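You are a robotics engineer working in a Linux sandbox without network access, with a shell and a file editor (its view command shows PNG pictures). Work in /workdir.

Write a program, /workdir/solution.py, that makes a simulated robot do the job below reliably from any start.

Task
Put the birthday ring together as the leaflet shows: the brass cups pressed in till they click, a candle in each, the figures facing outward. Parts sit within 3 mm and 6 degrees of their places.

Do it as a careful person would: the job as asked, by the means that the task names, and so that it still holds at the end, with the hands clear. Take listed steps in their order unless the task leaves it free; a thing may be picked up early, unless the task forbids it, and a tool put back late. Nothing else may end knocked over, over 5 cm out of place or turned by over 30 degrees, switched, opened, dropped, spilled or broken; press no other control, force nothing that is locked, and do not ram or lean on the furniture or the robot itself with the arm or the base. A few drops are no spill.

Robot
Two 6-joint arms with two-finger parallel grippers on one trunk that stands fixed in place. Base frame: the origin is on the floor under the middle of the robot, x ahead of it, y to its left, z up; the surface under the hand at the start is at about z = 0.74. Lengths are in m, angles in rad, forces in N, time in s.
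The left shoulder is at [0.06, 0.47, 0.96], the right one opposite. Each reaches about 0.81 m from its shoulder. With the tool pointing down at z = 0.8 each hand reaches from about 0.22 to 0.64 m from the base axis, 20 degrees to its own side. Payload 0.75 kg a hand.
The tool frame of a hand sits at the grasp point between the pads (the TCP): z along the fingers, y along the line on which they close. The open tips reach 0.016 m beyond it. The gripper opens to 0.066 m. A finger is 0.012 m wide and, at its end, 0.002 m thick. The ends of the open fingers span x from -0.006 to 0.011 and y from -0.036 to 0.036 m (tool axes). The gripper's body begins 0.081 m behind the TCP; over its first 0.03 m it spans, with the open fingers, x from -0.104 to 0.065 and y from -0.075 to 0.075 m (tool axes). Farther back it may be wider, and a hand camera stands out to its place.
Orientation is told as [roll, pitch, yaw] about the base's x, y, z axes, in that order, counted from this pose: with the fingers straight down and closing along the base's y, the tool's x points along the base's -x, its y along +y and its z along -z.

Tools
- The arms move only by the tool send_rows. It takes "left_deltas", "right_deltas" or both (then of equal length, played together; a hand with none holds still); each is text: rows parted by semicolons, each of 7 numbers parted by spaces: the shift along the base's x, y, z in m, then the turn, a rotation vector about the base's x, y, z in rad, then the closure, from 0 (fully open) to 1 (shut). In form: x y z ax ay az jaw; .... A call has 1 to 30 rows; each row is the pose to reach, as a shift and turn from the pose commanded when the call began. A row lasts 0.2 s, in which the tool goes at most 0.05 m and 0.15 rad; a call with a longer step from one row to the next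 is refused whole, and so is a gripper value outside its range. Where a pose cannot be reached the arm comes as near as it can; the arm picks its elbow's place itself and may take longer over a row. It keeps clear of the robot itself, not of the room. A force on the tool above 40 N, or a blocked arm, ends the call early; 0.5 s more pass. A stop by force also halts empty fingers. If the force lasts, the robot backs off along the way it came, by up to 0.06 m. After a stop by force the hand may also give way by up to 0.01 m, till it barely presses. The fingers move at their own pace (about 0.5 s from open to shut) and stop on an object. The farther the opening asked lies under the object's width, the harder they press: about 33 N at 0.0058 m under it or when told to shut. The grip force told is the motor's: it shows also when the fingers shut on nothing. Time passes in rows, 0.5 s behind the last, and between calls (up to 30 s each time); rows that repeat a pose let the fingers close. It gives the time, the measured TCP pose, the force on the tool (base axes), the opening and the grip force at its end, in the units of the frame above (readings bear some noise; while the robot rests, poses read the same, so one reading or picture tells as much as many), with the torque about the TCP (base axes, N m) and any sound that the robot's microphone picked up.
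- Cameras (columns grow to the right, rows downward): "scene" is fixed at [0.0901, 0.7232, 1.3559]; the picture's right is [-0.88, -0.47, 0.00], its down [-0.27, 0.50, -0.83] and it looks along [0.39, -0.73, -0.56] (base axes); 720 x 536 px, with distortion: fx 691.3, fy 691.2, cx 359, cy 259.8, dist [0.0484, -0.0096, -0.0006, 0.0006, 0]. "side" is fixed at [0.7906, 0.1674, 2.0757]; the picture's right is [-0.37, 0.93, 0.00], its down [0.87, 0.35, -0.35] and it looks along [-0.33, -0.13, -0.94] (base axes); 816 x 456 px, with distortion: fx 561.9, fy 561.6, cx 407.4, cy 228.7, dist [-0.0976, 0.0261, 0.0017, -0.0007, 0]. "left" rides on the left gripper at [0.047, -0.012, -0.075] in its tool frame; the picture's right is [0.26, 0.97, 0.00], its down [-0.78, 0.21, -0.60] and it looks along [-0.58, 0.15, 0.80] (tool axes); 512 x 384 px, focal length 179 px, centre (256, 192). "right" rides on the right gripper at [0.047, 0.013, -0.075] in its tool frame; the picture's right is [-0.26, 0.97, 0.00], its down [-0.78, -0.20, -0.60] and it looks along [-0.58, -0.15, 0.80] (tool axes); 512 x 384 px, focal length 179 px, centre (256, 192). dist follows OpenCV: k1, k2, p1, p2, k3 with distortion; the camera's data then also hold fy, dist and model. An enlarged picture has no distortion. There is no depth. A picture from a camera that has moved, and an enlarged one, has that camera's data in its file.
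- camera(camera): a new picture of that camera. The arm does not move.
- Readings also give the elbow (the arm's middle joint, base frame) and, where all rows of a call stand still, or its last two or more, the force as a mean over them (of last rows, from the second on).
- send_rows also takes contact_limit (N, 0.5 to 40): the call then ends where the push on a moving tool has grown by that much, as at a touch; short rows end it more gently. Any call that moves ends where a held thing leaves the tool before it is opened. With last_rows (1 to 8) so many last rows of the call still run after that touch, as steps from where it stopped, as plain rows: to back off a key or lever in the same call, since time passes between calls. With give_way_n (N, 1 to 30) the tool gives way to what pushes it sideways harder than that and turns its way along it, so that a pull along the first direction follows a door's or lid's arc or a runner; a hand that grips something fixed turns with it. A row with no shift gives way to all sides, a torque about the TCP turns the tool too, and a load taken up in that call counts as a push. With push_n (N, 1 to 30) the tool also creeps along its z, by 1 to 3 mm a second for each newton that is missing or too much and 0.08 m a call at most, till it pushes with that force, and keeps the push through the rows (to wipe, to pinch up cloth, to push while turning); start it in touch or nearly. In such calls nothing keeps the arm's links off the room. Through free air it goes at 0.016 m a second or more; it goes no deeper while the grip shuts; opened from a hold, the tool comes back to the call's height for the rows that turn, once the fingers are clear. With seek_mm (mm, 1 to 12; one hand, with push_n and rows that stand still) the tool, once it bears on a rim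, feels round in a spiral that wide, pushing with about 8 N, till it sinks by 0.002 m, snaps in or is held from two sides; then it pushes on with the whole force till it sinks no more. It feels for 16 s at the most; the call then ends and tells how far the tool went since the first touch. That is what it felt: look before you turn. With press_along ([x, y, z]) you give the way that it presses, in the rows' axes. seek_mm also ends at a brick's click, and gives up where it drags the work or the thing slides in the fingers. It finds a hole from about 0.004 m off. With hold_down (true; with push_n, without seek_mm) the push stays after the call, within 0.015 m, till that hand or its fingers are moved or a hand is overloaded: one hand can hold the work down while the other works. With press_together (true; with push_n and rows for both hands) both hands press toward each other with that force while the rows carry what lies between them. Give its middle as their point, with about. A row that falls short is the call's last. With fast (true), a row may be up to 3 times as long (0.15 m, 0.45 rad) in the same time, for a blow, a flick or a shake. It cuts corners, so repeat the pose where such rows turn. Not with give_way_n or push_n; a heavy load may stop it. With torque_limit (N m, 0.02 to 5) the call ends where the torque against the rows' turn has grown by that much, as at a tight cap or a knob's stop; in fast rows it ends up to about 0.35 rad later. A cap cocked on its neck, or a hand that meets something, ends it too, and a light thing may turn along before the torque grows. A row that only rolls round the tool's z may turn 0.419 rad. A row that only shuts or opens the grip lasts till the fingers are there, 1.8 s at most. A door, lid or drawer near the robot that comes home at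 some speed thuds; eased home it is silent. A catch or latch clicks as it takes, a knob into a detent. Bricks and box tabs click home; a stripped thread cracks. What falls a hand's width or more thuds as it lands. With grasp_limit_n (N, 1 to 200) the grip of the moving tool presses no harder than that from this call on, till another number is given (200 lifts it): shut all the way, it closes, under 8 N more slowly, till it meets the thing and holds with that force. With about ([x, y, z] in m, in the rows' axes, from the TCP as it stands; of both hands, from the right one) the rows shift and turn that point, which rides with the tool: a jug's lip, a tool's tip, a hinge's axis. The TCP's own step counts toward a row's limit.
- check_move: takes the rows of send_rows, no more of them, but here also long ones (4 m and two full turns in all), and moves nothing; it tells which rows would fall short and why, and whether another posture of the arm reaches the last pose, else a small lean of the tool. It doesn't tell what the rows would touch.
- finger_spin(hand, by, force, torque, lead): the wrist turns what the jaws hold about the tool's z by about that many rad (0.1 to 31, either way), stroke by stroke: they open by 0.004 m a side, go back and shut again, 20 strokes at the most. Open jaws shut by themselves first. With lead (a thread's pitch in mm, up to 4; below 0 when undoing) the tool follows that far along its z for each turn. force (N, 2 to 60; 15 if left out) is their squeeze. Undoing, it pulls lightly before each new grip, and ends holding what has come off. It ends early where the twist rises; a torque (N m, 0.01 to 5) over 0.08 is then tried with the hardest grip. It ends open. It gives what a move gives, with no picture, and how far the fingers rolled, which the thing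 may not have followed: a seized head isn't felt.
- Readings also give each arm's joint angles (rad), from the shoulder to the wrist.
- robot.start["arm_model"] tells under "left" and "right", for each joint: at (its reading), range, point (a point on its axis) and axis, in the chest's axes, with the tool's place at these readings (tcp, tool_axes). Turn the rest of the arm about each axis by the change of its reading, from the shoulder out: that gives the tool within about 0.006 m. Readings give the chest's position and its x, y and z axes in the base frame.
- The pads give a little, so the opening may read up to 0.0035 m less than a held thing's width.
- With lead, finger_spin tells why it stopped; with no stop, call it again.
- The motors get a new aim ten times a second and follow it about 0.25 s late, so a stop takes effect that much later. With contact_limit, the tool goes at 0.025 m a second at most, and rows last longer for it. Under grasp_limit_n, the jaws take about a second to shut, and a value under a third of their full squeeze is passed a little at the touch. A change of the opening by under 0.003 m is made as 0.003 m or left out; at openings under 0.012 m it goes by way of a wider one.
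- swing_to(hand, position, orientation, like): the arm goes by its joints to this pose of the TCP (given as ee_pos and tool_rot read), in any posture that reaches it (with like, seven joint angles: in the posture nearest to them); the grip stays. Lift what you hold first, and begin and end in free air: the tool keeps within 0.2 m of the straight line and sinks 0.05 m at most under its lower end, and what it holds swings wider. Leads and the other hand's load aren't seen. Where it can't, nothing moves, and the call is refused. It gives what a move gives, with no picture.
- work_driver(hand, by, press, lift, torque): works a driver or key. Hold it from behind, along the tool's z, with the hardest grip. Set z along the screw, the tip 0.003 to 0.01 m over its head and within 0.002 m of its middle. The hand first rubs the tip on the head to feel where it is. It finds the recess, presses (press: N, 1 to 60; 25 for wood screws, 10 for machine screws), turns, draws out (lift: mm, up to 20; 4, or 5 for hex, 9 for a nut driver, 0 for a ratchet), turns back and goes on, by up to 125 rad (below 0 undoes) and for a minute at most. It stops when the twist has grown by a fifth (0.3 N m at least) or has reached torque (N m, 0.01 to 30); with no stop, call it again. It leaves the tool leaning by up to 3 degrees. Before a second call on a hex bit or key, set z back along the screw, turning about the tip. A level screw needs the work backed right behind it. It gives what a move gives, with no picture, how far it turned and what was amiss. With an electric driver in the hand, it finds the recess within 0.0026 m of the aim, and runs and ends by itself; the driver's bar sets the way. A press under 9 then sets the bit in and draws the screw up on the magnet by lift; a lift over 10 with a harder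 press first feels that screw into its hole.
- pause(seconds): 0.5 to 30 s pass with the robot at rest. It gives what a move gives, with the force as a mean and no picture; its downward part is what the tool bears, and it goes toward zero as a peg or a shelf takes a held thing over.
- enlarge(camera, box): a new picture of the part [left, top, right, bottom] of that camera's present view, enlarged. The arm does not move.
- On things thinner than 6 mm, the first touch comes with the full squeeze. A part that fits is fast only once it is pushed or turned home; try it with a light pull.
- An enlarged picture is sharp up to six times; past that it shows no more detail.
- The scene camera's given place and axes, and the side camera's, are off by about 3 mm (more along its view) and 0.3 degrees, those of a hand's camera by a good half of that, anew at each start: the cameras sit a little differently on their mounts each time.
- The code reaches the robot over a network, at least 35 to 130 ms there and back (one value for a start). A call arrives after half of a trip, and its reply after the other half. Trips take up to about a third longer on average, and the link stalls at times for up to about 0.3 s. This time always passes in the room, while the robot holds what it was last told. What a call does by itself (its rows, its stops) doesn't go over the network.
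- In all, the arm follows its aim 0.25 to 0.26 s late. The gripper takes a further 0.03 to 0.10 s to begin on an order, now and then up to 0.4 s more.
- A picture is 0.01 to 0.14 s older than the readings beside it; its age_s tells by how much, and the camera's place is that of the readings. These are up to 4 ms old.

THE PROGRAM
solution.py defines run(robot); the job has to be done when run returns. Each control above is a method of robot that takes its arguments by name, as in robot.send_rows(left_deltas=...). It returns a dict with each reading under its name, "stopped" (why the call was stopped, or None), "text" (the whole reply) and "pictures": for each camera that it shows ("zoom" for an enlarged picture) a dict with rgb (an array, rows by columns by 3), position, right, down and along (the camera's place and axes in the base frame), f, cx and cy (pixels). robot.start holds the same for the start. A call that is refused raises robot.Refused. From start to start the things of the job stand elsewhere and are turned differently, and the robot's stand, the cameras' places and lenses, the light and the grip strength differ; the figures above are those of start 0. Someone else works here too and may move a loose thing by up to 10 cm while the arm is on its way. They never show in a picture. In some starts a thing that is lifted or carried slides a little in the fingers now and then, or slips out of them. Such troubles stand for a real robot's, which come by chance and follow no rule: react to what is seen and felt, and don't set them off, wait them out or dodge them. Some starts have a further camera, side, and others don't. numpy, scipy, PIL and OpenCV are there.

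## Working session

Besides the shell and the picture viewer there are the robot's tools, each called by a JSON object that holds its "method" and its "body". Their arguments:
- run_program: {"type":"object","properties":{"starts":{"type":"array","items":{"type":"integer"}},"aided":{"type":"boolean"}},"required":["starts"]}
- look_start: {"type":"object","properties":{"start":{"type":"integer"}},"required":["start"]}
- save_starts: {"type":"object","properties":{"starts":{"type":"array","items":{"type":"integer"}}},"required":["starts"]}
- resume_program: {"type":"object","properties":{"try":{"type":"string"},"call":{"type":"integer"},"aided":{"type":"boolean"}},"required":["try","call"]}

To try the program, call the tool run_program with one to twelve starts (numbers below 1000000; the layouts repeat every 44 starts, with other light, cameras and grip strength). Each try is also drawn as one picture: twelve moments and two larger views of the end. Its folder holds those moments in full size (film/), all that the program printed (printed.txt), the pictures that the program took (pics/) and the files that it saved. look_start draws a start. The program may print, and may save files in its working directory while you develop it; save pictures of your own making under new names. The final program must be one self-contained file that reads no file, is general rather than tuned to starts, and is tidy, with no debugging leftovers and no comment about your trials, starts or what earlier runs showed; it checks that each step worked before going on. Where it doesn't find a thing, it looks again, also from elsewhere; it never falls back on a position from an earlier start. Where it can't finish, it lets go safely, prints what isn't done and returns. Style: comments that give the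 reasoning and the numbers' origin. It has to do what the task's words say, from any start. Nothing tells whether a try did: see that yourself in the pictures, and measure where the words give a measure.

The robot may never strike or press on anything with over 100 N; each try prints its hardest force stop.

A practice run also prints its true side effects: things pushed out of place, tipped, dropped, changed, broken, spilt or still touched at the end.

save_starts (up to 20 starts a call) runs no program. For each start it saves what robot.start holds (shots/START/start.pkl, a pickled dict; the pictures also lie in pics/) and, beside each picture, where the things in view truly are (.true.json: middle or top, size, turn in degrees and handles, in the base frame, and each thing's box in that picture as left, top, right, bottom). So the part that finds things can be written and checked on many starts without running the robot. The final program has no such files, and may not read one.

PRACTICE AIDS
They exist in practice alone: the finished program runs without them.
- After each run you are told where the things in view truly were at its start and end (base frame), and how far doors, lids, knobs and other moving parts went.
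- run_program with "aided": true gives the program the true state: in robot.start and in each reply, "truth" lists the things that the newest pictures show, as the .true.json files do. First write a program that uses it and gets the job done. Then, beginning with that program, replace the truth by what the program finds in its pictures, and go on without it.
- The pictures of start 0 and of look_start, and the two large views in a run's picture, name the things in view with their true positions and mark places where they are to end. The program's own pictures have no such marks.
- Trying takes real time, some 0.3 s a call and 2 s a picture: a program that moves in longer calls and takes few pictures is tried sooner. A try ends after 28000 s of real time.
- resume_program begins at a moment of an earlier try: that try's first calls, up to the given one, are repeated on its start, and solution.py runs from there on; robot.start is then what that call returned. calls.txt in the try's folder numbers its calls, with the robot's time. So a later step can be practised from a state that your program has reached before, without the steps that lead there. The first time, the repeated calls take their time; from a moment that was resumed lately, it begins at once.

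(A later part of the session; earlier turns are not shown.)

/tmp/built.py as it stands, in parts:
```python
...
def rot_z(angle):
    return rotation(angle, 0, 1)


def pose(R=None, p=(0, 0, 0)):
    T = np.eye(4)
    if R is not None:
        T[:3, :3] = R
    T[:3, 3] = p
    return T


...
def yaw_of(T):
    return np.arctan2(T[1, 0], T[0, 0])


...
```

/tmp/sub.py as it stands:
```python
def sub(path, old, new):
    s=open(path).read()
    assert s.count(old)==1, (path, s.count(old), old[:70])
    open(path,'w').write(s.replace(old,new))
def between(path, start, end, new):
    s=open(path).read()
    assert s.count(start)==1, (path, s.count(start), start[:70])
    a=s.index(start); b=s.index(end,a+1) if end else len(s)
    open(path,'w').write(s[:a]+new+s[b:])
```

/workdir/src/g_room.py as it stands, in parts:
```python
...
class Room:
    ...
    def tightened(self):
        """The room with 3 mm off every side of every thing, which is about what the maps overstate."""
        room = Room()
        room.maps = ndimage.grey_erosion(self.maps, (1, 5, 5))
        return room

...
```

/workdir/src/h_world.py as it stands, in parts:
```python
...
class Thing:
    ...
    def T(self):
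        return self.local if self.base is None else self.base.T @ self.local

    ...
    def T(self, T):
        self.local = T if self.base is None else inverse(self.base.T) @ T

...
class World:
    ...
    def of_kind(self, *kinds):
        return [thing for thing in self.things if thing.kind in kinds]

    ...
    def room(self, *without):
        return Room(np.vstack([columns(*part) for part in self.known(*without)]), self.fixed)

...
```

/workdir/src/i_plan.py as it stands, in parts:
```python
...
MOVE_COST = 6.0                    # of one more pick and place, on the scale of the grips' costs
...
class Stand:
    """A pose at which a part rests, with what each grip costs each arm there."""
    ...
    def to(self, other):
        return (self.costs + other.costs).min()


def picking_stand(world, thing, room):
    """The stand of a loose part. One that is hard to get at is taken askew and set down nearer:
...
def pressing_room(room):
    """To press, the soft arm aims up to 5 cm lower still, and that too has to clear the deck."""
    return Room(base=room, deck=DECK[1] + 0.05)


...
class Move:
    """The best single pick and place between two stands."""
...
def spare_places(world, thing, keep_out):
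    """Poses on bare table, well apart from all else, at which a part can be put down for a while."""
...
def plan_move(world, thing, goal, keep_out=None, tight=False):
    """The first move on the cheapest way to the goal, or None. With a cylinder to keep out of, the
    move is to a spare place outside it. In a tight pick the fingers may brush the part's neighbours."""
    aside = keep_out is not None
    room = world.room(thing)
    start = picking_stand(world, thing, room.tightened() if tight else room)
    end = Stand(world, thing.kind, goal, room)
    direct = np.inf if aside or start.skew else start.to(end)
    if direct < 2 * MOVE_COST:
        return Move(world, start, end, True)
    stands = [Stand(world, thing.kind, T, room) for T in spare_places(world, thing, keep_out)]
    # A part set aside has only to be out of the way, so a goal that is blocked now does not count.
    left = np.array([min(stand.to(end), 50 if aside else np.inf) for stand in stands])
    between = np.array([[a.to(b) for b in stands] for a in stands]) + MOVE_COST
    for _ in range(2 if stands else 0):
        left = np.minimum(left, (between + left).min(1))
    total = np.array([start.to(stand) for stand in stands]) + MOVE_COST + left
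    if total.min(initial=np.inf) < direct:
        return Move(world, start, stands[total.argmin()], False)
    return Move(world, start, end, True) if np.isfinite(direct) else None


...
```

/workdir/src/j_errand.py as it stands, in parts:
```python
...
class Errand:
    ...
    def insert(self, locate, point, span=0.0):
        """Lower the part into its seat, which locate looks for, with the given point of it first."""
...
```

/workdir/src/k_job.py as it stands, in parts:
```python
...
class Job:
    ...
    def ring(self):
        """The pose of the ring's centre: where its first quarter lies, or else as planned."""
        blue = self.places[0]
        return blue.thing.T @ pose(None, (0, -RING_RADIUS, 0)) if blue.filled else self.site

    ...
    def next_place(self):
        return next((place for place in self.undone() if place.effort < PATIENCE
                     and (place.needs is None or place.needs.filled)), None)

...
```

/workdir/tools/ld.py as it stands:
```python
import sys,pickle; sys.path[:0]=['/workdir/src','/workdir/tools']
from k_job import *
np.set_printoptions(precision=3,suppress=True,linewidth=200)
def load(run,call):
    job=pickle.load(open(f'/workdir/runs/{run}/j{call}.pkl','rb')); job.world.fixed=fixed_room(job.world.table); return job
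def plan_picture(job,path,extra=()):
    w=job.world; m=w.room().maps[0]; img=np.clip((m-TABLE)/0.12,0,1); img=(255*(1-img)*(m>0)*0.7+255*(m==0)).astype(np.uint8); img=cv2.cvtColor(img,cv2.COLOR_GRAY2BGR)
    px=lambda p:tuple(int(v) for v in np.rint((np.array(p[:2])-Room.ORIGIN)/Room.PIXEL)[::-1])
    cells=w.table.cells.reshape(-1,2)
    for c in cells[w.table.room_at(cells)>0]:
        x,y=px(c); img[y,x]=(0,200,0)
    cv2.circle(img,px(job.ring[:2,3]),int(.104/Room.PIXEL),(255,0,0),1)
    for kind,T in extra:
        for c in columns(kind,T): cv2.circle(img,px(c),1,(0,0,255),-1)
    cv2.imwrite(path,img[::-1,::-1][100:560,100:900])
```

```bash
cd /workdir && cat src/j_errand.py
```

```text
from i_plan import *


# ---------------------------------------------------------------- picking and placing

TIPS = np.array([(x, 0, 16) for x in (-1, 7.3)]) * MM    # the ends of the fingers' last edge
# The chamfers take a part from 2 mm off. After three misses at the middle, it is tried round it.
TRIES = np.vstack([np.zeros((3, 2)), arc(0, 0, 1.5, 0, 576, 5)]) * MM
OVER_RING = UP * (RING_HEIGHT + 15 * MM)


def lowest_tip(tool):
    return TIPS[apply(tool, TIPS)[:, 2].argmin()]


class Errand:
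    """One pick and place. While the part is gripped, held is its pose in the tool frame."""

    def __init__(self, world, thing, move):
        self.world, self.thing, self.kind, self.move = world, thing, thing.kind, move
        self.arm, self.grip, self.opening = move.arm, move.grip, move.grip.opening(move.skew)
        self.held = self.origin = None

    def over(self, tool, T):
        """A tool pose raised till the fingertips are 15 mm over the part at T."""
        top = outline_of(self.kind, T)[:, 2].max()
        return shifted(tool, UP * (top + 15 * MM - apply(tool, TIPS)[:, 2].min()))

    def holds(self):
        # The pads give, so the opening reads up to 3.5 mm under the part's width.
        return self.held is not None and -4.5 * MM < self.arm.width - self.grip.width < 3 * MM

    def check(self, moved=True):
        """Make sure that a move ran to its end with the part still in the fingers."""
        if self.held is not None:
            self.thing.put(self.arm.T @ self.held)
            if not self.holds():
                raise Missing(self.thing, "slipped out of the fingers")
        if not moved:
            raise Trouble(f"the {self.arm.name} arm was stopped: {self.arm.stop}")

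    def approach(self):
        """Look at the part from close above; False if the move has to be planned again."""
        arm, thing, planned = self.arm, self.thing, self.move.start
        self.world.use(arm)
        thing.T, arm.jaw = planned, 1 - self.opening / OPEN
        self.world.travel(arm, self.over(self.grip.tool(planned, self.move.skew), planned))
        self.origin, = self.world.measure(arm.close_view(outline_of(self.kind, planned)), [thing], 5 * MM)
        off = difference(thing.T, planned)
        return norm(off[:2]) < 4 * MM and norm(off[3:]) < 8 * DEG

    def pick(self):
        arm, thing, tool = self.arm, self.thing, self.grip.tool(self.origin, self.move.skew)
        self.check(arm.glide(tool, 0.008))
        for _ in range(5):
            # Sideways the fingers centre the part; along their width and length they do not.
            if norm(((arm.T[:3, 3] - tool[:3, 3]) @ tool[:3, :3]) * [1, 0.7, 1]) > 2.2 * MM:
                step = arm.joints(tool) - arm.q
                self.check(arm.nudge(step * (np.abs(step) > [0.001, 0.001, 0.002, 0.01, 0.008, 0.02])))
        if norm(arm.T[:3, 3] - tool[:3, 3]) > 5 * MM:
            raise Missing(thing, "cannot be reached by the fingers")
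        pinch = apply(inverse(arm.T) @ tool, PINCH)
        arm.set_jaw(0)
        self.held = shifted(inverse(self.grip.T), (pinch - PINCH) * [1, 0, 1])
        self.check()
        self.check(arm.lift(0.03))
        self.see_held(arm.close_view(outline_of(self.kind, thing.T)), self.move.skew)

    def see_held(self, view, skew=0.0):
        """Fit the held part; between the pads it can slide and swivel, but hardly move across them.
        Friction may have kept a part that was taken askew from turning all the way."""
        tool = view.tool

        def fitted(T, x=0.0, z=0.0, swivel=0.0, twist=0.7 * DEG, yaw=0.0):
            pinch = apply(tool, PINCH)
            T = pose(turn(tool[:3, 1] * swivel + UP * yaw), pinch + tool[:3, :3] @ [x, 0, z]) @ shifted(T, -pinch)
            prior = spread([2 * MM, 0.4 * MM, 1.3 * MM], [twist, 3 * DEG, twist], tool[:3, :3])
            # That holds at the pinch, and is carried over to the part's origin.
            lever = np.eye(6)
            lever[:3, 3:] = cross(np.eye(3), pinch - T[:3, 3]).T
            body = Body(self.kind, T, lever.T @ prior @ lever)
            fit([view], [body], None, (), narrowing(3 * MM * view.f / 0.1))
            return body

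        body = max((fitted(tool @ self.held, twist=0.7 * DEG + abs(skew) / 4, yaw=-angle)
                    for angle in {0, skew / 2, skew}), key=lambda body: body.score)
        for _ in range(3):
            # A part that has slid by more than 3 mm is found only from a start that is nearer to it.
            # Most parts then score about 0.5, but a cup's circles still fit when it has swivelled.
            if body.score > (0.94 if self.kind == "cup" else 0.68):
                break
            starts = itertools.product((0, -4 * MM, 4 * MM), (0, 4 * MM), (0, -8 * DEG, 8 * DEG))
            best = max((fitted(body.T, *start, 1.5 * DEG) for start in starts), key=lambda body: body.score)
            if best.score < body.score + 0.05 or best.matched <= body.matched:
                break
            body = best
        if body.score < FITS:
            raise Trouble(f"the {self.thing} cannot be made out in the fingers")
        self.held = inverse(tool) @ body.T

    def carry(self, T):
        try:
            self.world.travel(self.arm, T @ inverse(self.held), self.thing, self.held)
        finally:
            self.check()

    def hover(self, T):
        """Bring the held part to a pose, and see how it lies in the fingers there."""
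        self.carry(T)
        self.see_held(self.arm.close_view(outline_of(self.kind, self.thing.T)))

    def bring_to(self, T):
        """The tool's pose that puts the held part at T, or at the nearest pose that looks the same."""
        now = self.arm.T @ self.held
        if self.kind in ("cup", "candle") and T[2, 2] > 0.9:
            T = pose(aligning(now[:3, 2], T[:3, 2]) @ now[:3, :3], T[:3, 3])
        else:
            T = min(twins(self.kind, T), key=lambda twin: norm(difference(twin, now)[3:]))
        return T @ inverse(self.held)

    def height_over(self, T):
        return (self.arm.T @ self.held)[2, 3] - T[2, 3]

    def sinks_into(self, seat):
        """Go down till something bears the part, and tell whether it has then come to its seat."""
        moved = self.arm.sink(self.height_over(seat) + 4 * MM)
        seated = self.height_over(seat) < 4.5 * MM
        self.check(moved or seated)
        return seated

    def let_go(self, base=None):
        """Open the fingers and rise clear of the part."""
        arm = self.arm
        arm.relax()
        self.thing.put(arm.T @ self.held, base)
        self.held = None
        arm.set_jaw(self.opening)
        self.check(arm.lift(self.over(arm.T, self.thing.T)[2, 3] - arm.T[2, 3]))

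    def put_down(self, T):
        arm, thing = self.arm, self.thing
        self.hover(shifted(T, UP * 15 * MM))
        self.check(arm.glide(shifted(T, UP * 3 * MM) @ inverse(self.held), 0.004))
        if not self.sinks_into(T):
            raise Trouble(f"something lies under the {thing}")
        self.let_go()
        thing.T = shifted(T, (thing.T[:3, 3] - T[:3, 3]) * [1, 1, 0])
        self.world.measure(arm.close_view(outline_of(self.kind, thing.T)), [thing])

    def insert(self, locate, point, span=0.0):
        """Lower the part into its seat, which locate looks for, with the given point of it first."""
        arm, depth = self.arm, DEPTH[self.kind]
        for offset in TRIES:
            seat = locate()
            entry = shifted(seat, np.r_[offset, depth - 1 * MM])
            self.check(arm.dip(self.bring_to(entry), apply(self.held, point), span))
            if self.sinks_into(seat):
                return
            # The part stands on the rim of its seat. That tells its height, and so its distance
            # along the line of sight, which is what a picture tells least well.
            sight = unit(apply(arm.T @ self.held, point) - (arm.T @ arm.eye)[:3, 3])
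            lower = 0.6 * np.clip(self.height_over(seat) - depth + 1 * MM, -3 * MM, 3 * MM)
            self.held = shifted(self.held, sight @ arm.T[:3, :3] * lower / max(-sight[2], 0.6))
            self.check(arm.lift(max(depth + 12 * MM - self.height_over(seat), 5 * MM)))
        raise Trouble(f"the {self.thing} does not go in")

    def see_past(self, quarter, points, hover):
        """Where a quarter is, seen from near a hovering pose of the held part, but so that neither
        it nor the hand hides these points of the quarter's own frame."""
        arm, tool, points = self.arm, hover @ inverse(self.held), apply(quarter.T, points)
        whole = HandView(arm, arm.frame)
        cover = cv2.dilate(whole.hidden | whole.draw(SOLIDS[self.kind], arm.T @ self.held), np.ones((7, 7)))
        room = self.world.room(self.thing)
        load = np.vstack([hand_points(arm, arm.width), apply(self.held, part_points(self.kind))])

        def worth(T):
            pixels = whole.project(apply(arm.T @ inverse(T), points))
            shown = np.mean(whole.inside(pixels, 10) & ~whole.lookup(cover, pixels))
            # The flatter the line of sight, the more an error in height shows as one in place.
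            sight = (T @ arm.eye)[:3, 3] - points.mean(0)
            slant = max(norm(sight[:2]) / sight[2] - max(0.5, np.tan(lean_of(T @ pose(DOWN))) + 0.3), 0)
            return min(shown, 0.85) - slant - norm(T[:3, 3] - tool[:3, 3]) / 0.2

        steps = np.array([-110, -80, -60, -40, -25, -12, 0, 12, 25, 40, 60, 80, 110]) * MM
        poses = sorted((shifted(tool, (x, y, z)) for x in steps for y in steps for z in (0, 0.02, 0.04)), key=worth)
        best = next((T for T in poses[::-1] if arm.reaches(T) and room.clearance(apply(T, load)) >= 8 * MM
                     and arm.joints(T)[2] > min(arm.joints(tool)[2], EASY_ELBOW) - 0.02), tool)
        self.carry(best @ self.held)
        return self.world.measure(arm.close_view(points, 0.025), [quarter], held=(self.thing, self.held))[0]

    def plug(self, quarter, seat):
        """Set a cup, candle or figure into a quarter, in whose frame seat is its pose."""
        depth = DEPTH[self.kind]
        mouth = apply(seat, np.insert(arc(0, 0, CUP_RIM, 0, 360, 24), 2, depth, axis=1))
        raised = UP * (depth + 12 * MM)

        def locate():
            T = self.see_past(quarter, mouth, shifted(self.move.end, raised)) @ seat
            self.hover(self.bring_to(shifted(T, raised)) @ self.held)
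            return T

        self.insert(locate, np.zeros(3))
        self.let_go(quarter)

    def see_end(self, quarter, end):
        """Where a quarter is, seen by its knob or its socket."""
        rim = SOLIDS[self.kind][0].rings[-1]
        return self.see_past(quarter, rim[norm(rim - end) < 0.055], shifted(self.move.end, OVER_RING))

    def join(self, before):
        """Lower a quarter's knob into the socket before it."""
        def locate():
            seat = self.see_end(before, SOCKET) @ NEXT_QUARTER
            self.hover(shifted(seat, OVER_RING))
            return seat

        self.insert(locate, KNOB, 0.04)
        self.let_go()
        self.thing.T = before.T @ NEXT_QUARTER

    def close_ring(self, before, after):
        """Lower the last quarter into both joints. The play of the others leaves its gap up to 4 mm
        off. So it goes in tilted, knob first, which draws the quarter before it along till its own
        socket, 9 mm higher, is over the knob after it."""
        arm = self.arm
        for offset in TRIES:
            seat = self.see_end(before, SOCKET) @ NEXT_QUARTER
            first, second = apply(seat, KNOB), apply(self.see_end(after, KNOB), KNOB)
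            level = aligning(unit(apply(seat, SOCKET) - first), unit(second - first)) @ seat[:3, :3]
            tilted = level @ rot_y(4.5 * DEG)
            self.hover(pose(tilted, first - tilted @ KNOB + OVER_RING))
            knob_in, socket_in = (pose(tilted, place - tilted @ end + np.r_[offset, RING_HEIGHT - 1 * MM])
                                  for end, place in ((KNOB, first), (SOCKET, second)))
            self.check(arm.dip(self.bring_to(knob_in), apply(self.held, KNOB), 0.06))
            self.check(arm.glide(self.bring_to(shifted(knob_in, -UP * 4.5 * MM))))
            self.check(arm.dip(self.bring_to(socket_in), apply(self.held, SOCKET), 0.06, 4.5 * MM))
            seat = pose(level, second - level @ SOCKET)
            self.check(arm.glide(self.bring_to(shifted(seat, UP * 8 * MM))))
            if self.sinks_into(seat):
                self.let_go()
                self.thing.T = seat
                return
            self.check(arm.lift(OVER_RING[2] - self.height_over(seat)))
        raise Trouble(f"the {self.thing} does not go in")

    def give_up(self):
        """After trouble: put back what is still held, and get the hand clear."""
        arm = self.arm
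        if self.holds():
            self.carry(shifted(self.origin, UP * 0.03))
            with contextlib.suppress(Trouble):
                self.see_held(arm.close_view(outline_of(self.kind, self.thing.T)))
            if self.kind == "candle" and self.origin[2, 2] > 0.9:
                self.insert(lambda: self.origin, np.zeros(3))      # into the hole in its rack
            else:
                self.check(arm.dip(self.bring_to(shifted(self.origin, UP * 15 * MM)), self.held[:3, 3]))
                self.sinks_into(self.origin)
            self.let_go()
            self.thing.T = self.origin
        else:
            self.held = None
            arm.set_jaw(max(self.opening, arm.width))
            arm.lift(0.04)

    def abandon(self):
        """Set down what is held wherever the hand is."""
        if self.holds():
            self.arm.sink(outline_of(self.kind, self.arm.T @ self.held)[:, 2].min() - TABLE + 4 * MM)
        self.held = None
        self.give_up()
```

```bash
cd /workdir && cat src/k_job.py
```

```text
from j_errand import *


# ---------------------------------------------------------------- the job

PATIENCE = 30                      # for one place: each move counts one, and three if it fails
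SETBACKS = 25                      # after so many in all, more trying is likelier to do harm than good


class Place:
    """A place in the ring: the part that goes there, and its seat in the frame of the quarter that
    holds it. A place can be filled only after the one that it needs."""

    def __init__(self, kind, quarter=None, seat=None, needs=None):
        self.kind, self.quarter, self.seat, self.needs = kind, quarter, seat, needs or quarter
        self.thing, self.effort = None, 0

    def __str__(self):
        if self.kind in QUARTERS:
            return f"the {self.kind} quarter"
        return f"a {self.kind} in the {self.quarter.kind} quarter"

    @property
    def filled(self):
        return self.thing is not None and self.thing.seated

    @property
    def done(self):
        return self.filled and (self.kind != "cup" or self.thing.clicked)

    def misfit(self, T, under):
        """How far a part at T is shifted and turned from its seat, with the quarter at under."""
        foot = pose(None, KNOB * (self.kind in QUARTERS))
        off = difference(T @ foot, under @ self.seat @ foot)
        yaw = {"cup": 0, "candle": 0, "flower": wrap(2 * off[5]) / 2, "heart": wrap(2 * off[5]) / 2}
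        return norm(off[:3]), max(lean_of(T), abs(yaw.get(self.kind, off[5])))


def leaflet_places():
    """All places, in the order of the leaflet's steps."""
    quarters = [Place("blue")]
    for kind in QUARTERS[1:]:
        quarters.append(Place(kind, quarters[-1], NEXT_QUARTER))
    holes = [Place(kind, quarter, seat_in(hole, kind)) for quarter in quarters
             for hole, kind in enumerate(LEAFLET[quarter.kind])]
    cups = [hole for hole in holes if hole.kind == "cup"]
    candles = [Place("candle", cup.quarter, shifted(cup.seat, UP * (CUP_HEIGHT - DEPTH["candle"])), cup)
               for cup in cups]
    return quarters + cups + candles + [hole for kind in FIGURES for hole in holes if hole.kind == kind]


class Job:
    """Does whichever of the leaflet's steps comes first among those that are not done."""

    def __init__(self, robot):
        self.world, self.places = World(robot), leaflet_places()
        self.site = self.errand = None
        self.force = 20.0          # what the last cup took
        self.setbacks = 0

    def undone(self):
        return [place for place in self.places if not place.done]

    @property
    def ring(self):
        """The pose of the ring's centre: where its first quarter lies, or else as planned."""
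        blue = self.places[0]
        return blue.thing.T @ pose(None, (0, -RING_RADIUS, 0)) if blue.filled else self.site

    def goal(self, place):
        if place.quarter is None:
            return quarter_places(self.ring)[0]
        return (place.quarter.thing.T if place.quarter.filled else self.goal(place.quarter)) @ place.seat

    def set_aside(self, thing):
        goal = next(self.goal(place) for place in self.places if place.kind == thing.kind and not place.filled)
        move = plan_move(self.world, thing, goal, keep_out=[*self.ring[:2, 3], 0.115, TABLE])
        if move is None:
            return False
        errand = self.errand = Errand(self.world, thing, move)
        if errand.approach():
            errand.pick()
            errand.put_down(move.end)
        return True

    def unblock(self, thing, goal):
        """Move the loose part away that keeps the hands from a thing or from its goal, if one does."""
        world = self.world
        others = [other for other in world.things if not other.seated and other is not thing and other.kind != "candle"]
        for T in (thing.T, goal):
            others.sort(key=lambda other: norm(other.T[:2, 3] - T[:2, 3]))
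            if np.isinf(Stand(world, thing.kind, T, world.room(thing)).costs.min()):
                for count in range(1, 4):
                    if np.isfinite(Stand(world, thing.kind, T, world.room(thing, *others[:count])).costs.min()):
                        if any(self.set_aside(other) for other in others[:count][::-1]):
                            return True
        return False

    def step(self, place):
        """One pick and place toward filling a place."""
        world = self.world
        if place.filled:
            return self.press(place)
        if place.kind in QUARTERS and any(self.set_aside(thing) for thing in in_the_way(world, self.ring)):
            return
        goal = self.goal(place)
        loose = sorted((thing for thing in world.of_kind(place.kind) if not thing.seated),
                       key=lambda thing: norm(thing.T[:2, 3] - goal[:2, 3]))
        if not loose:
            raise Stuck(f"no {place.kind} is to be seen")
        if place.kind == "five":
            world.read_five(loose[0])
        # A part that is in its place already, as one that has dropped into it, is left there.
        off = difference(loose[0].T, goal) * [1, 1, 1, 0, 0, 0.05 * (place.kind in QUARTERS)]
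        if norm(off) < 10 * MM and self.accept(place, loose[0]):
            return
        for thing in loose:
            move = plan_move(world, thing, goal)
            if move is not None:
                break
        else:
            if self.unblock(thing, goal):
                return
            move = plan_move(world, thing, goal, tight=True)
            if move is None:
                raise Stuck(f"no hand can bring the {thing} to its place")
        errand = self.errand = Errand(world, thing, move)
        if not errand.approach():
            return
        errand.pick()
        errand.arm.clicked = False
        if not move.final or place.quarter is None:
            errand.put_down(move.end)
        elif place.kind == QUARTERS[-1]:
            errand.close_ring(place.quarter.thing, self.places[0].thing)
        elif place.kind in QUARTERS:
            errand.join(place.quarter.thing)
        else:
            errand.plug(place.quarter.thing, place.seat)
        thing.clicked = errand.arm.clicked
        if move.final and not self.accept(place, thing):
            raise Missing(thing, "does not sit right")

    def sits(self, place, thing, view):
        """Whether a picture shows a part in its seat. The joints and holes have half a millimetre
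        of play, so a part that is not in lies far off; 4.5 mm covers the picture's error in depth."""
        try:
            under, T = self.world.measure(view, [place.quarter.thing, thing], 3 * MM)
        except Missing:
            return False
        shift, angle = place.misfit(T, under)
        return shift < (3 if place.kind in QUARTERS else 4.5) * MM and (angle < 4.5 * DEG or place.kind == "cup")

    def accept(self, place, thing):
        """Count a place as filled if a close picture shows the part in it."""
        if place.quarter is not None:
            foot = apply(thing.T, KNOB * (place.kind in QUARTERS))
            outline = outline_of(thing.kind, thing.T)
            if place.kind in QUARTERS:
                outline = outline[norm(outline - foot) < 0.05]
            if not any(self.sits(place, thing, view) for view in self.world.close_looks(foot + UP * 0.02, outline)):
                return False
            if place.kind not in QUARTERS:
                thing.put(self.goal(place), place.quarter.thing)
        place.thing, thing.seated = thing, True
        return True

    def press(self, place):
        """Press a cup home by its rim with both fingertips, harder each time till it clicks."""
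        world, cup = self.world, place.thing
        for room in (pressing_room(world.room(cup)), world.room(cup)):
            stand = pressing_stand(world, cup.T, room)
            if np.isfinite(stand.costs.min()):
                break
        else:
            if self.unblock(cup, cup.T):
                return
            raise Stuck("no hand can press a cup home")
        move = Move(world, stand, stand, True)
        arm, tool = move.arm, move.start @ move.grip.T
        tip = lowest_tip(tool)
        world.use(arm)
        arm.jaw = 1 - 18 * MM / OPEN

        def on_rim(T, height):
            return shifted(tool, apply(T, UP * (CUP_HEIGHT + height)) - apply(tool, tip))

        for force in np.arange(self.force, 46, 6):
            world.travel(arm, on_rim(cup.T, 0.018))
            T, = world.measure(arm.close_view(outline_of("cup", cup.T), 0.03), [cup.base])
            arm.clicked = False
            if arm.dip(on_rim(T @ place.seat, 2 * MM), tip):
                arm.press(tip, force)
            arm.lift(0.018)
            if arm.clicked:
                cup.clicked, self.force = True, force
                return
        place.effort += PATIENCE // 3
        raise Trouble("a cup does not click home")

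    def look_over(self):
        """See that nothing has come loose; each part has to show in its seat from one side at least.
        Cups that have clicked are fast."""
        doubtful = [place for place in self.places[1:] if place.filled and place.kind != "cup"]
        for view in self.world.look_round(self.ring[:2, 3]) if doubtful else ():
            doubtful = [place for place in doubtful if not self.sits(place, place.thing, view)]
            if not doubtful:
                return
        if doubtful:
            raise Missing(doubtful[0].thing, "is not to be seen in its place")

    def review(self):
        """After a search: which of the quarters still lie joined, and on a site that will do.
        Once they carry something, they are not taken up again."""
        ring = self.world.ring
        if any(place.filled for place in self.places[4:]):
            return
        for place in self.places[1:4]:
            if place.filled:
                shift, _ = place.misfit(place.thing.T, place.quarter.thing.T)
                place.thing.seated = place.quarter.filled and shift < APART * 0.75
        if ring and len(self.world.ring) == 1:
            ring[0].seated = norm(difference(self.ring, self.site) * [1, 1, 0, 0, 0, 0.1]) < APART

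    def recover(self, trouble):
        """Get the hand clear, and look for what is not where it was thought to be."""
        troubles = [trouble]
        for _ in range(3):
            try:
                if self.errand:
                    self.errand.give_up()
                self.errand = None
                for thing in {trouble.thing for trouble in troubles if isinstance(trouble, Missing)}:
                    if thing in self.world.things:
                        self.world.find_again(thing)
                if any(isinstance(trouble, Stuck) for trouble in troubles):
                    self.world.survey()
                return self.review()
            except Trouble as again:
                troubles.append(again)
        raise troubles[-1]

    def attempt(self, action, *arguments):
        """Whether an action went through; if not, all is made ready for another go."""
        self.errand = None
        try:
            action(*arguments)
            return True
        except Trouble as trouble:
            print(f"Looking again, since {trouble}.")
            self.recover(trouble)
        self.setbacks += 1
        if self.setbacks == SETBACKS:
            raise Trouble("too much has gone wrong")
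        return False

    def next_place(self):
        return next((place for place in self.undone() if place.effort < PATIENCE
                     and (place.needs is None or place.needs.filled)), None)

    def prepare(self):
        self.world.begin()
        for _ in range(2):
            self.site = plan_ring(self.world)
            if self.site is not None:
                return
            self.world.survey()
        raise Trouble("there is no room for the ring")

    def build(self):
        for _ in range(3):
            while place := self.next_place():
                place.effort += 1 if self.attempt(self.step, place) else 3
            if self.attempt(self.look_over):
                return
        raise Trouble("the ring does not pass the last look")

    def withdraw(self):
        if self.errand and self.errand.held is not None:
            self.errand.abandon()
        with contextlib.suppress(Trouble):
            self.world.use(None)


def run(robot):
    job = Job(robot)
    try:
        job.prepare()
        job.build()
    except (Trouble, robot.Refused) as trouble:
        print(f"Giving up, since {trouble}.")
    job.withdraw()
    for place in job.undone():
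        print(f"Not done: {place}{', which has not clicked' * place.filled}.")
```

```bash
cd /workdir && cat > /tmp/t4.py <<'EOF'
import sys,time; sys.path[:0]=['/workdir/tools']
from ld import *
job=load('044_start42',616); w=job.world; th=w.of_kind('five')[0]; room=w.room(th)
goal=job.goal(job.places[-3])
for flip in (0,np.pi):
    th.T=th.T@pose(rot_z(flip))
    end=Stand(w,'five',goal,room)
    stands=[Stand(w,'five',T,room) for T in spare_places(w,th,None)]
    print('stands',len(stands),'end',end.costs.min())
    for sk in (0,7,-7,14,-14,25,-25):
        s=Stand(w,'five',th.T,room,0,sk*DEG)
        ok=[(i,GRIPS['five'][j].lean,round(GRIPS['five'][j].width*1000),round(s.costs[i,j],1),round(min(x.costs[i,j] for x in stands),1)) for i,j in zip(*np.nonzero(np.isfinite(s.costs)))]
        print(sk,ok)
    print([ (tuple(np.round(x.T[:2,3],2)),round(yaw_of(x.T)/DEG)) for x in stands])
    print(job.ring[:2,3])
EOF
python3 /tmp/t4.py
```

```text
stands 24 end 0.2512807323875263
0 []
7 []
-7 []
14 [(np.int64(0), 48, 12, np.float64(39.7), np.float64(inf))]
-14 [(np.int64(0), 45, 25, np.float64(8.2), np.float64(inf)), (np.int64(0), -45, 25, np.float64(8.0), np.float64(inf)), (np.int64(0), -54, 25, np.float64(7.2), np.float64(inf))]
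25 []
-25 [(np.int64(0), 45, 25, np.float64(6.1), np.float64(inf)), (np.int64(0), 35, 25, np.float64(6.3), np.float64(39.3)), (np.int64(0), -45, 25, np.float64(5.4), np.float64(inf)), (np.int64(0), -54, 25, np.float64(6.7), np.float64(inf)), (np.int64(0), -35, 25, np.float64(7.5), np.float64(6.7))]
[((np.float64(0.37), np.float64(-0.02)), 0), ((np.float64(0.29), np.float64(0.11)), 0), ((np.float64(0.37), np.float64(0.13)), 0), ((np.float64(0.35), np.float64(-0.02)), 45), ((np.float64(0.29), np.float64(0.11)), 45), ((np.float64(0.37), np.float64(0.14)), 45), ((np.float64(0.35), np.float64(-0.02)), 90), ((np.float64(0.29), np.float64(0.11)), 90), ((np.float64(0.37), np.float64(0.14)), 90), ((np.float64(0.37), np.float64(-0.02)), 135), ((np.float64(0.29), np.float64(0.11)), 135), ((np.float64(0.37), np.float64(0.13)), 135), ((np.float64(0.37), np.float64(-0.02)), 180), ((np.float64(0.29), np.float64(0.11)), 180), ((np.float64(0.37), np.float64(0.13)), 180), ((np.float64(0.35), np.float64(-0.02)), -135), ((np.float64(0.29), np.float64(0.11)), -135), ((np.float64(0.37), np.float64(0.14)), -135), ((np.float64(0.35), np.float64(-0.02)), -90), ((np.float64(0.29), np.float64(0.11)), -90), ((np.float64(0.37), np.float64(0.14)), -90), ((np.float64(0.37), np.float64(-0.02)), -45), ((np.float64(0.29), np.float64(0.11)), -45), ((np.float64(0.37), np.float64(0.13)), -45)]
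[ 0.36  -0.032]
stands 24 end 0.2512807323875263
0 []
7 []
-7 []
14 [(np.int64(0), 48, 12, np.float64(39.7), np.float64(inf))]
-14 [(np.int64(0), -45, 25, np.float64(8.0), np.float64(inf)), (np.int64(0), -54, 25, np.float64(7.2), np.float64(inf)), (np.int64(0), 45, 25, np.float64(8.2), np.float64(inf))]
25 []
-25 [(np.int64(0), -45, 25, np.float64(5.4), np.float64(inf)), (np.int64(0), -54, 25, np.float64(6.7), np.float64(inf)), (np.int64(0), -35, 25, np.float64(7.5), np.float64(6.7)), (np.int64(0), 45, 25, np.float64(6.1), np.float64(inf)), (np.int64(0), 35, 25, np.float64(6.3), np.float64(39.3))]
[((np.float64(0.37), np.float64(-0.02)), 0), ((np.float64(0.29), np.float64(0.11)), 0), ((np.float64(0.37), np.float64(0.13)), 0), ((np.float64(0.35), np.float64(-0.02)), 45), ((np.float64(0.29), np.float64(0.11)), 45), ((np.float64(0.37), np.float64(0.14)), 45), ((np.float64(0.35), np.float64(-0.02)), 90), ((np.float64(0.29), np.float64(0.11)), 90), ((np.float64(0.37), np.float64(0.14)), 90), ((np.float64(0.37), np.float64(-0.02)), 135), ((np.float64(0.29), np.float64(0.11)), 135), ((np.float64(0.37), np.float64(0.13)), 135), ((np.float64(0.37), np.float64(-0.02)), 180), ((np.float64(0.29), np.float64(0.11)), 180), ((np.float64(0.37), np.float64(0.13)), 180), ((np.float64(0.35), np.float64(-0.02)), -135), ((np.float64(0.29), np.float64(0.11)), -135), ((np.float64(0.37), np.float64(0.14)), -135), ((np.float64(0.35), np.float64(-0.02)), -90), ((np.float64(0.29), np.float64(0.11)), -90), ((np.float64(0.37), np.float64(0.14)), -90), ((np.float64(0.37), np.float64(-0.02)), -45), ((np.float64(0.29), np.float64(0.11)), -45), ((np.float64(0.37), np.float64(0.13)), -45)]
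[ 0.36  -0.032]
```

```bash
cd /workdir && grep -n -i "five\|Looking\|MOVED" runs/044_start42/printed.txt | head -40
```

```text
(no output)
```

```bash
cd /workdir && python3 - <<'EOF'
import sys; sys.path.insert(0,'tools')
from sub import *
between('src/i_plan.py','def picking_stand(','def pressing_room(','''def picking_stands(world, thing, room):
    """The stands of a loose part. One that is hard to get at can be taken askew and set down nearer:
    each degree of skew brings a leaning hand's wrist up to 3 mm closer to its shoulder."""
    straight = Stand(world, thing.kind, thing.T, room)
    extras = {skew: MOVE_COST * (0.7 + (skew / 20) ** 2) for skew in (7, -7, 14, -14, 25, -25)}
    return [straight] + [Stand(world, thing.kind, thing.T, room, extra, skew * DEG)
                         for skew, extra in extras.items() if straight.costs.min() > extra + 2]


''')
EOF
cat tools/sub.py; sed -n 36,52p src/i_plan.py; grep -n "picking_stand" -r src tools --include=*.py; cat tools/auto.py; cat tools/stub.sh
```

```text
def sub(path, old, new):
    s=open(path).read()
    assert s.count(old)==1, (path, s.count(old), old[:70])
    open(path,'w').write(s.replace(old,new))
def between(path, start, end, new):
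    s=open(path).read()
    assert s.count(start)==1, (path, s.count(start), start[:70])
    a=s.index(start); b=s.index(end,a+1) if end else len(s)
    open(path,'w').write(s[:a]+new+s[b:])
        return (self.costs + other.costs).min()


def picking_stands(world, thing, room):
    """The stands of a loose part. One that is hard to get at can be taken askew and set down nearer:
    each degree of skew brings a leaning hand's wrist up to 3 mm closer to its shoulder."""
    straight = Stand(world, thing.kind, thing.T, room)
    extras = {skew: MOVE_COST * (0.7 + (skew / 20) ** 2) for skew in (7, -7, 14, -14, 25, -25)}
    return [straight] + [Stand(world, thing.kind, thing.T, room, extra, skew * DEG)
                         for skew, extra in extras.items() if straight.costs.min() > extra + 2]


def pressing_room(room):
    """To press, the soft arm aims up to 5 cm lower still, and that too has to clear the deck."""
    return Room(base=room, deck=DECK[1] + 0.05)


src/i_plan.py:39:def picking_stands(world, thing, room):
src/i_plan.py:105:    start = picking_stand(world, thing, room.tightened() if tight else room)
# resume stub that finds its own state file: the saved job whose arms stand as robot.start says
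import sys,glob,re; sys.path[:0]=['/workdir/tools']
import dev, pickle, numpy as np
def main(robot,cases,steps=1):
    def off(c):
        job=pickle.load(open(f'/workdir/runs/{c[0]}/j{c[1]}.pkl','rb'))
        return sum(dev.norm(a.reading(a.q)[:3,3]-robot.start[a.name+'_ee_pos']) for a in job.world.arms)
    run,call=min(cases,key=off); n=[0]
    def count(job,place):
        n[0]+=1
        if n[0]>steps: raise dev.Enough()
    dev.wrap_(dev.Job,'step',count)
    dev.log('RESUME',run,call); dev.main(robot,f'/workdir/runs/{run}/j{call}.pkl',call)
#!/bin/bash
# stub.sh [RUN CALL [MOST_CALLS]] : dev harness as solution.py
if [ -n "$1" ]; then a=", '/workdir/runs/$1/j$2.pkl', $2"; fi
if [ -n "$3" ]; then a="$a, $3"; fi
printf "import sys; sys.path[:0]=['/workdir/tools']\nimport dev\ndef run(robot): dev.main(robot$a)\n" > /workdir/solution.py
```

```bash
cd /workdir && python3 - <<'EOF'
import sys; sys.path.insert(0,'tools')
from sub import *
p='src/i_plan.py'
sub(p,'''    start = picking_stand(world, thing, room.tightened() if tight else room)
    end = Stand(world, thing.kind, goal, room)
    direct = np.inf if aside or start.skew else start.to(end)
    if direct < 2 * MOVE_COST:
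        return Move(world, start, end, True)
''','''    starts = picking_stands(world, thing, room.tightened() if tight else room)
    end = Stand(world, thing.kind, goal, room)
    direct = np.inf if aside else starts[0].to(end)
    if direct < 2 * MOVE_COST:
        return Move(world, starts[0], end, True)
''')
sub(p,'''    total = np.array([start.to(stand) for stand in stands]) + MOVE_COST + left
    if total.min(initial=np.inf) < direct:
        return Move(world, start, stands[total.argmin()], False)
    return Move(world, start, end, True) if np.isfinite(direct) else None
''','''    total = np.array([[start.to(stand) for stand in stands] for start in starts]) + MOVE_COST + left
    if total.min(initial=np.inf) < direct:
        i, j = np.unravel_index(total.argmin(), total.shape)
        return Move(world, starts[i], stands[j], False)
    return Move(world, starts[0], end, True) if np.isfinite(direct) else None
''')
EOF
cat > /tmp/t5.py <<'EOF'
import sys,time; sys.path[:0]=['/workdir/tools']
from ld import *
for run,call,kind in (('044_start42',616,'five'),('036_start10',585,'heart'),('036_start16',539,'five'),('042_start24',567,None)):
    job=load(run,call); w=job.world
    place=job.next_place(); th=w.of_kind(place.kind)[0]
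    t=time.time(); m=plan_move(w,th,job.goal(place))
    print(run,place.kind,th.T[:2,3],m and (m.arm.name,m.skew/DEG,m.grip.lean,m.grip.width,m.final,m.end[:2,3]),round(time.time()-t,1))
EOF
python3 /tmp/t5.py; ls runs/044_start42 | head -60; cat tools/sum.sh
```

```text
044_start42 five [ 0.695 -0.255] ('right', -25.0, -35, 0.025, False, array([ 0.35 , -0.025])) 1.2
036_start10 heart [ 0.724 -0.271] ('right', -7.0, 54, 0.042, False, array([ 0.29, -0.13])) 0.9
036_start16 five [ 0.537 -0.015] ('right', -14.0, 24, 0.012, False, array([ 0.32, -0.13])) 1.1
042_start24 heart [ 0.549 -0.271] ('right', 7.0, 108, 0.042, False, array([ 0.335, -0.175])) 3.3
calls.txt
end.pkl
film
film.png
j115.pkl
j132.pkl
j149.pkl
j177.pkl
j202.pkl
j218.pkl
j309.pkl
j331.pkl
j359.pkl
j385.pkl
j398.pkl
j425.pkl
j435.pkl
j457.pkl
j465.pkl
j489.pkl
j499.pkl
j520.pkl
j543.pkl
j572.pkl
j595.pkl
j616.pkl
j64.pkl
j689.pkl
j759.pkl
j784.pkl
j81.pkl
j815.pkl
j835.pkl
j862.pkl
j883.pkl
j99.pkl
log.txt
o001cup.jpg
o002cup.jpg
o003cup.jpg
o004cup.jpg
o005cup.jpg
o006cup.jpg
o007cup.jpg
o008cup.jpg
o009cup.jpg
o010cup.jpg
o011cup.jpg
o012cup.jpg
o013cup.jpg
o014cup.jpg
o015cup.jpg
o016cup.jpg
o017cup.jpg
o018cup.jpg
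o019blue.jpg
o020blue.jpg
o021blue.jpg
o022blue.jpg
o023green.jpg
#!/bin/bash
# sum.sh NNN : troubles of a batch
for d in /workdir/runs/$1_start*; do echo "== $(basename $d) $(grep END $d/log.txt | cut -c1-150) dips $(grep -c '   dip' $d/log.txt)"; grep -E 'PRINT|>>.*(stopped|out of reach|thud|left the tool)|Traceback|Error|MOVED|DRIFT' $d/log.txt | sed 's/PRINT Looking again, since//' | cut -c1-130 | uniq -c | head -${2:-12}; done
```

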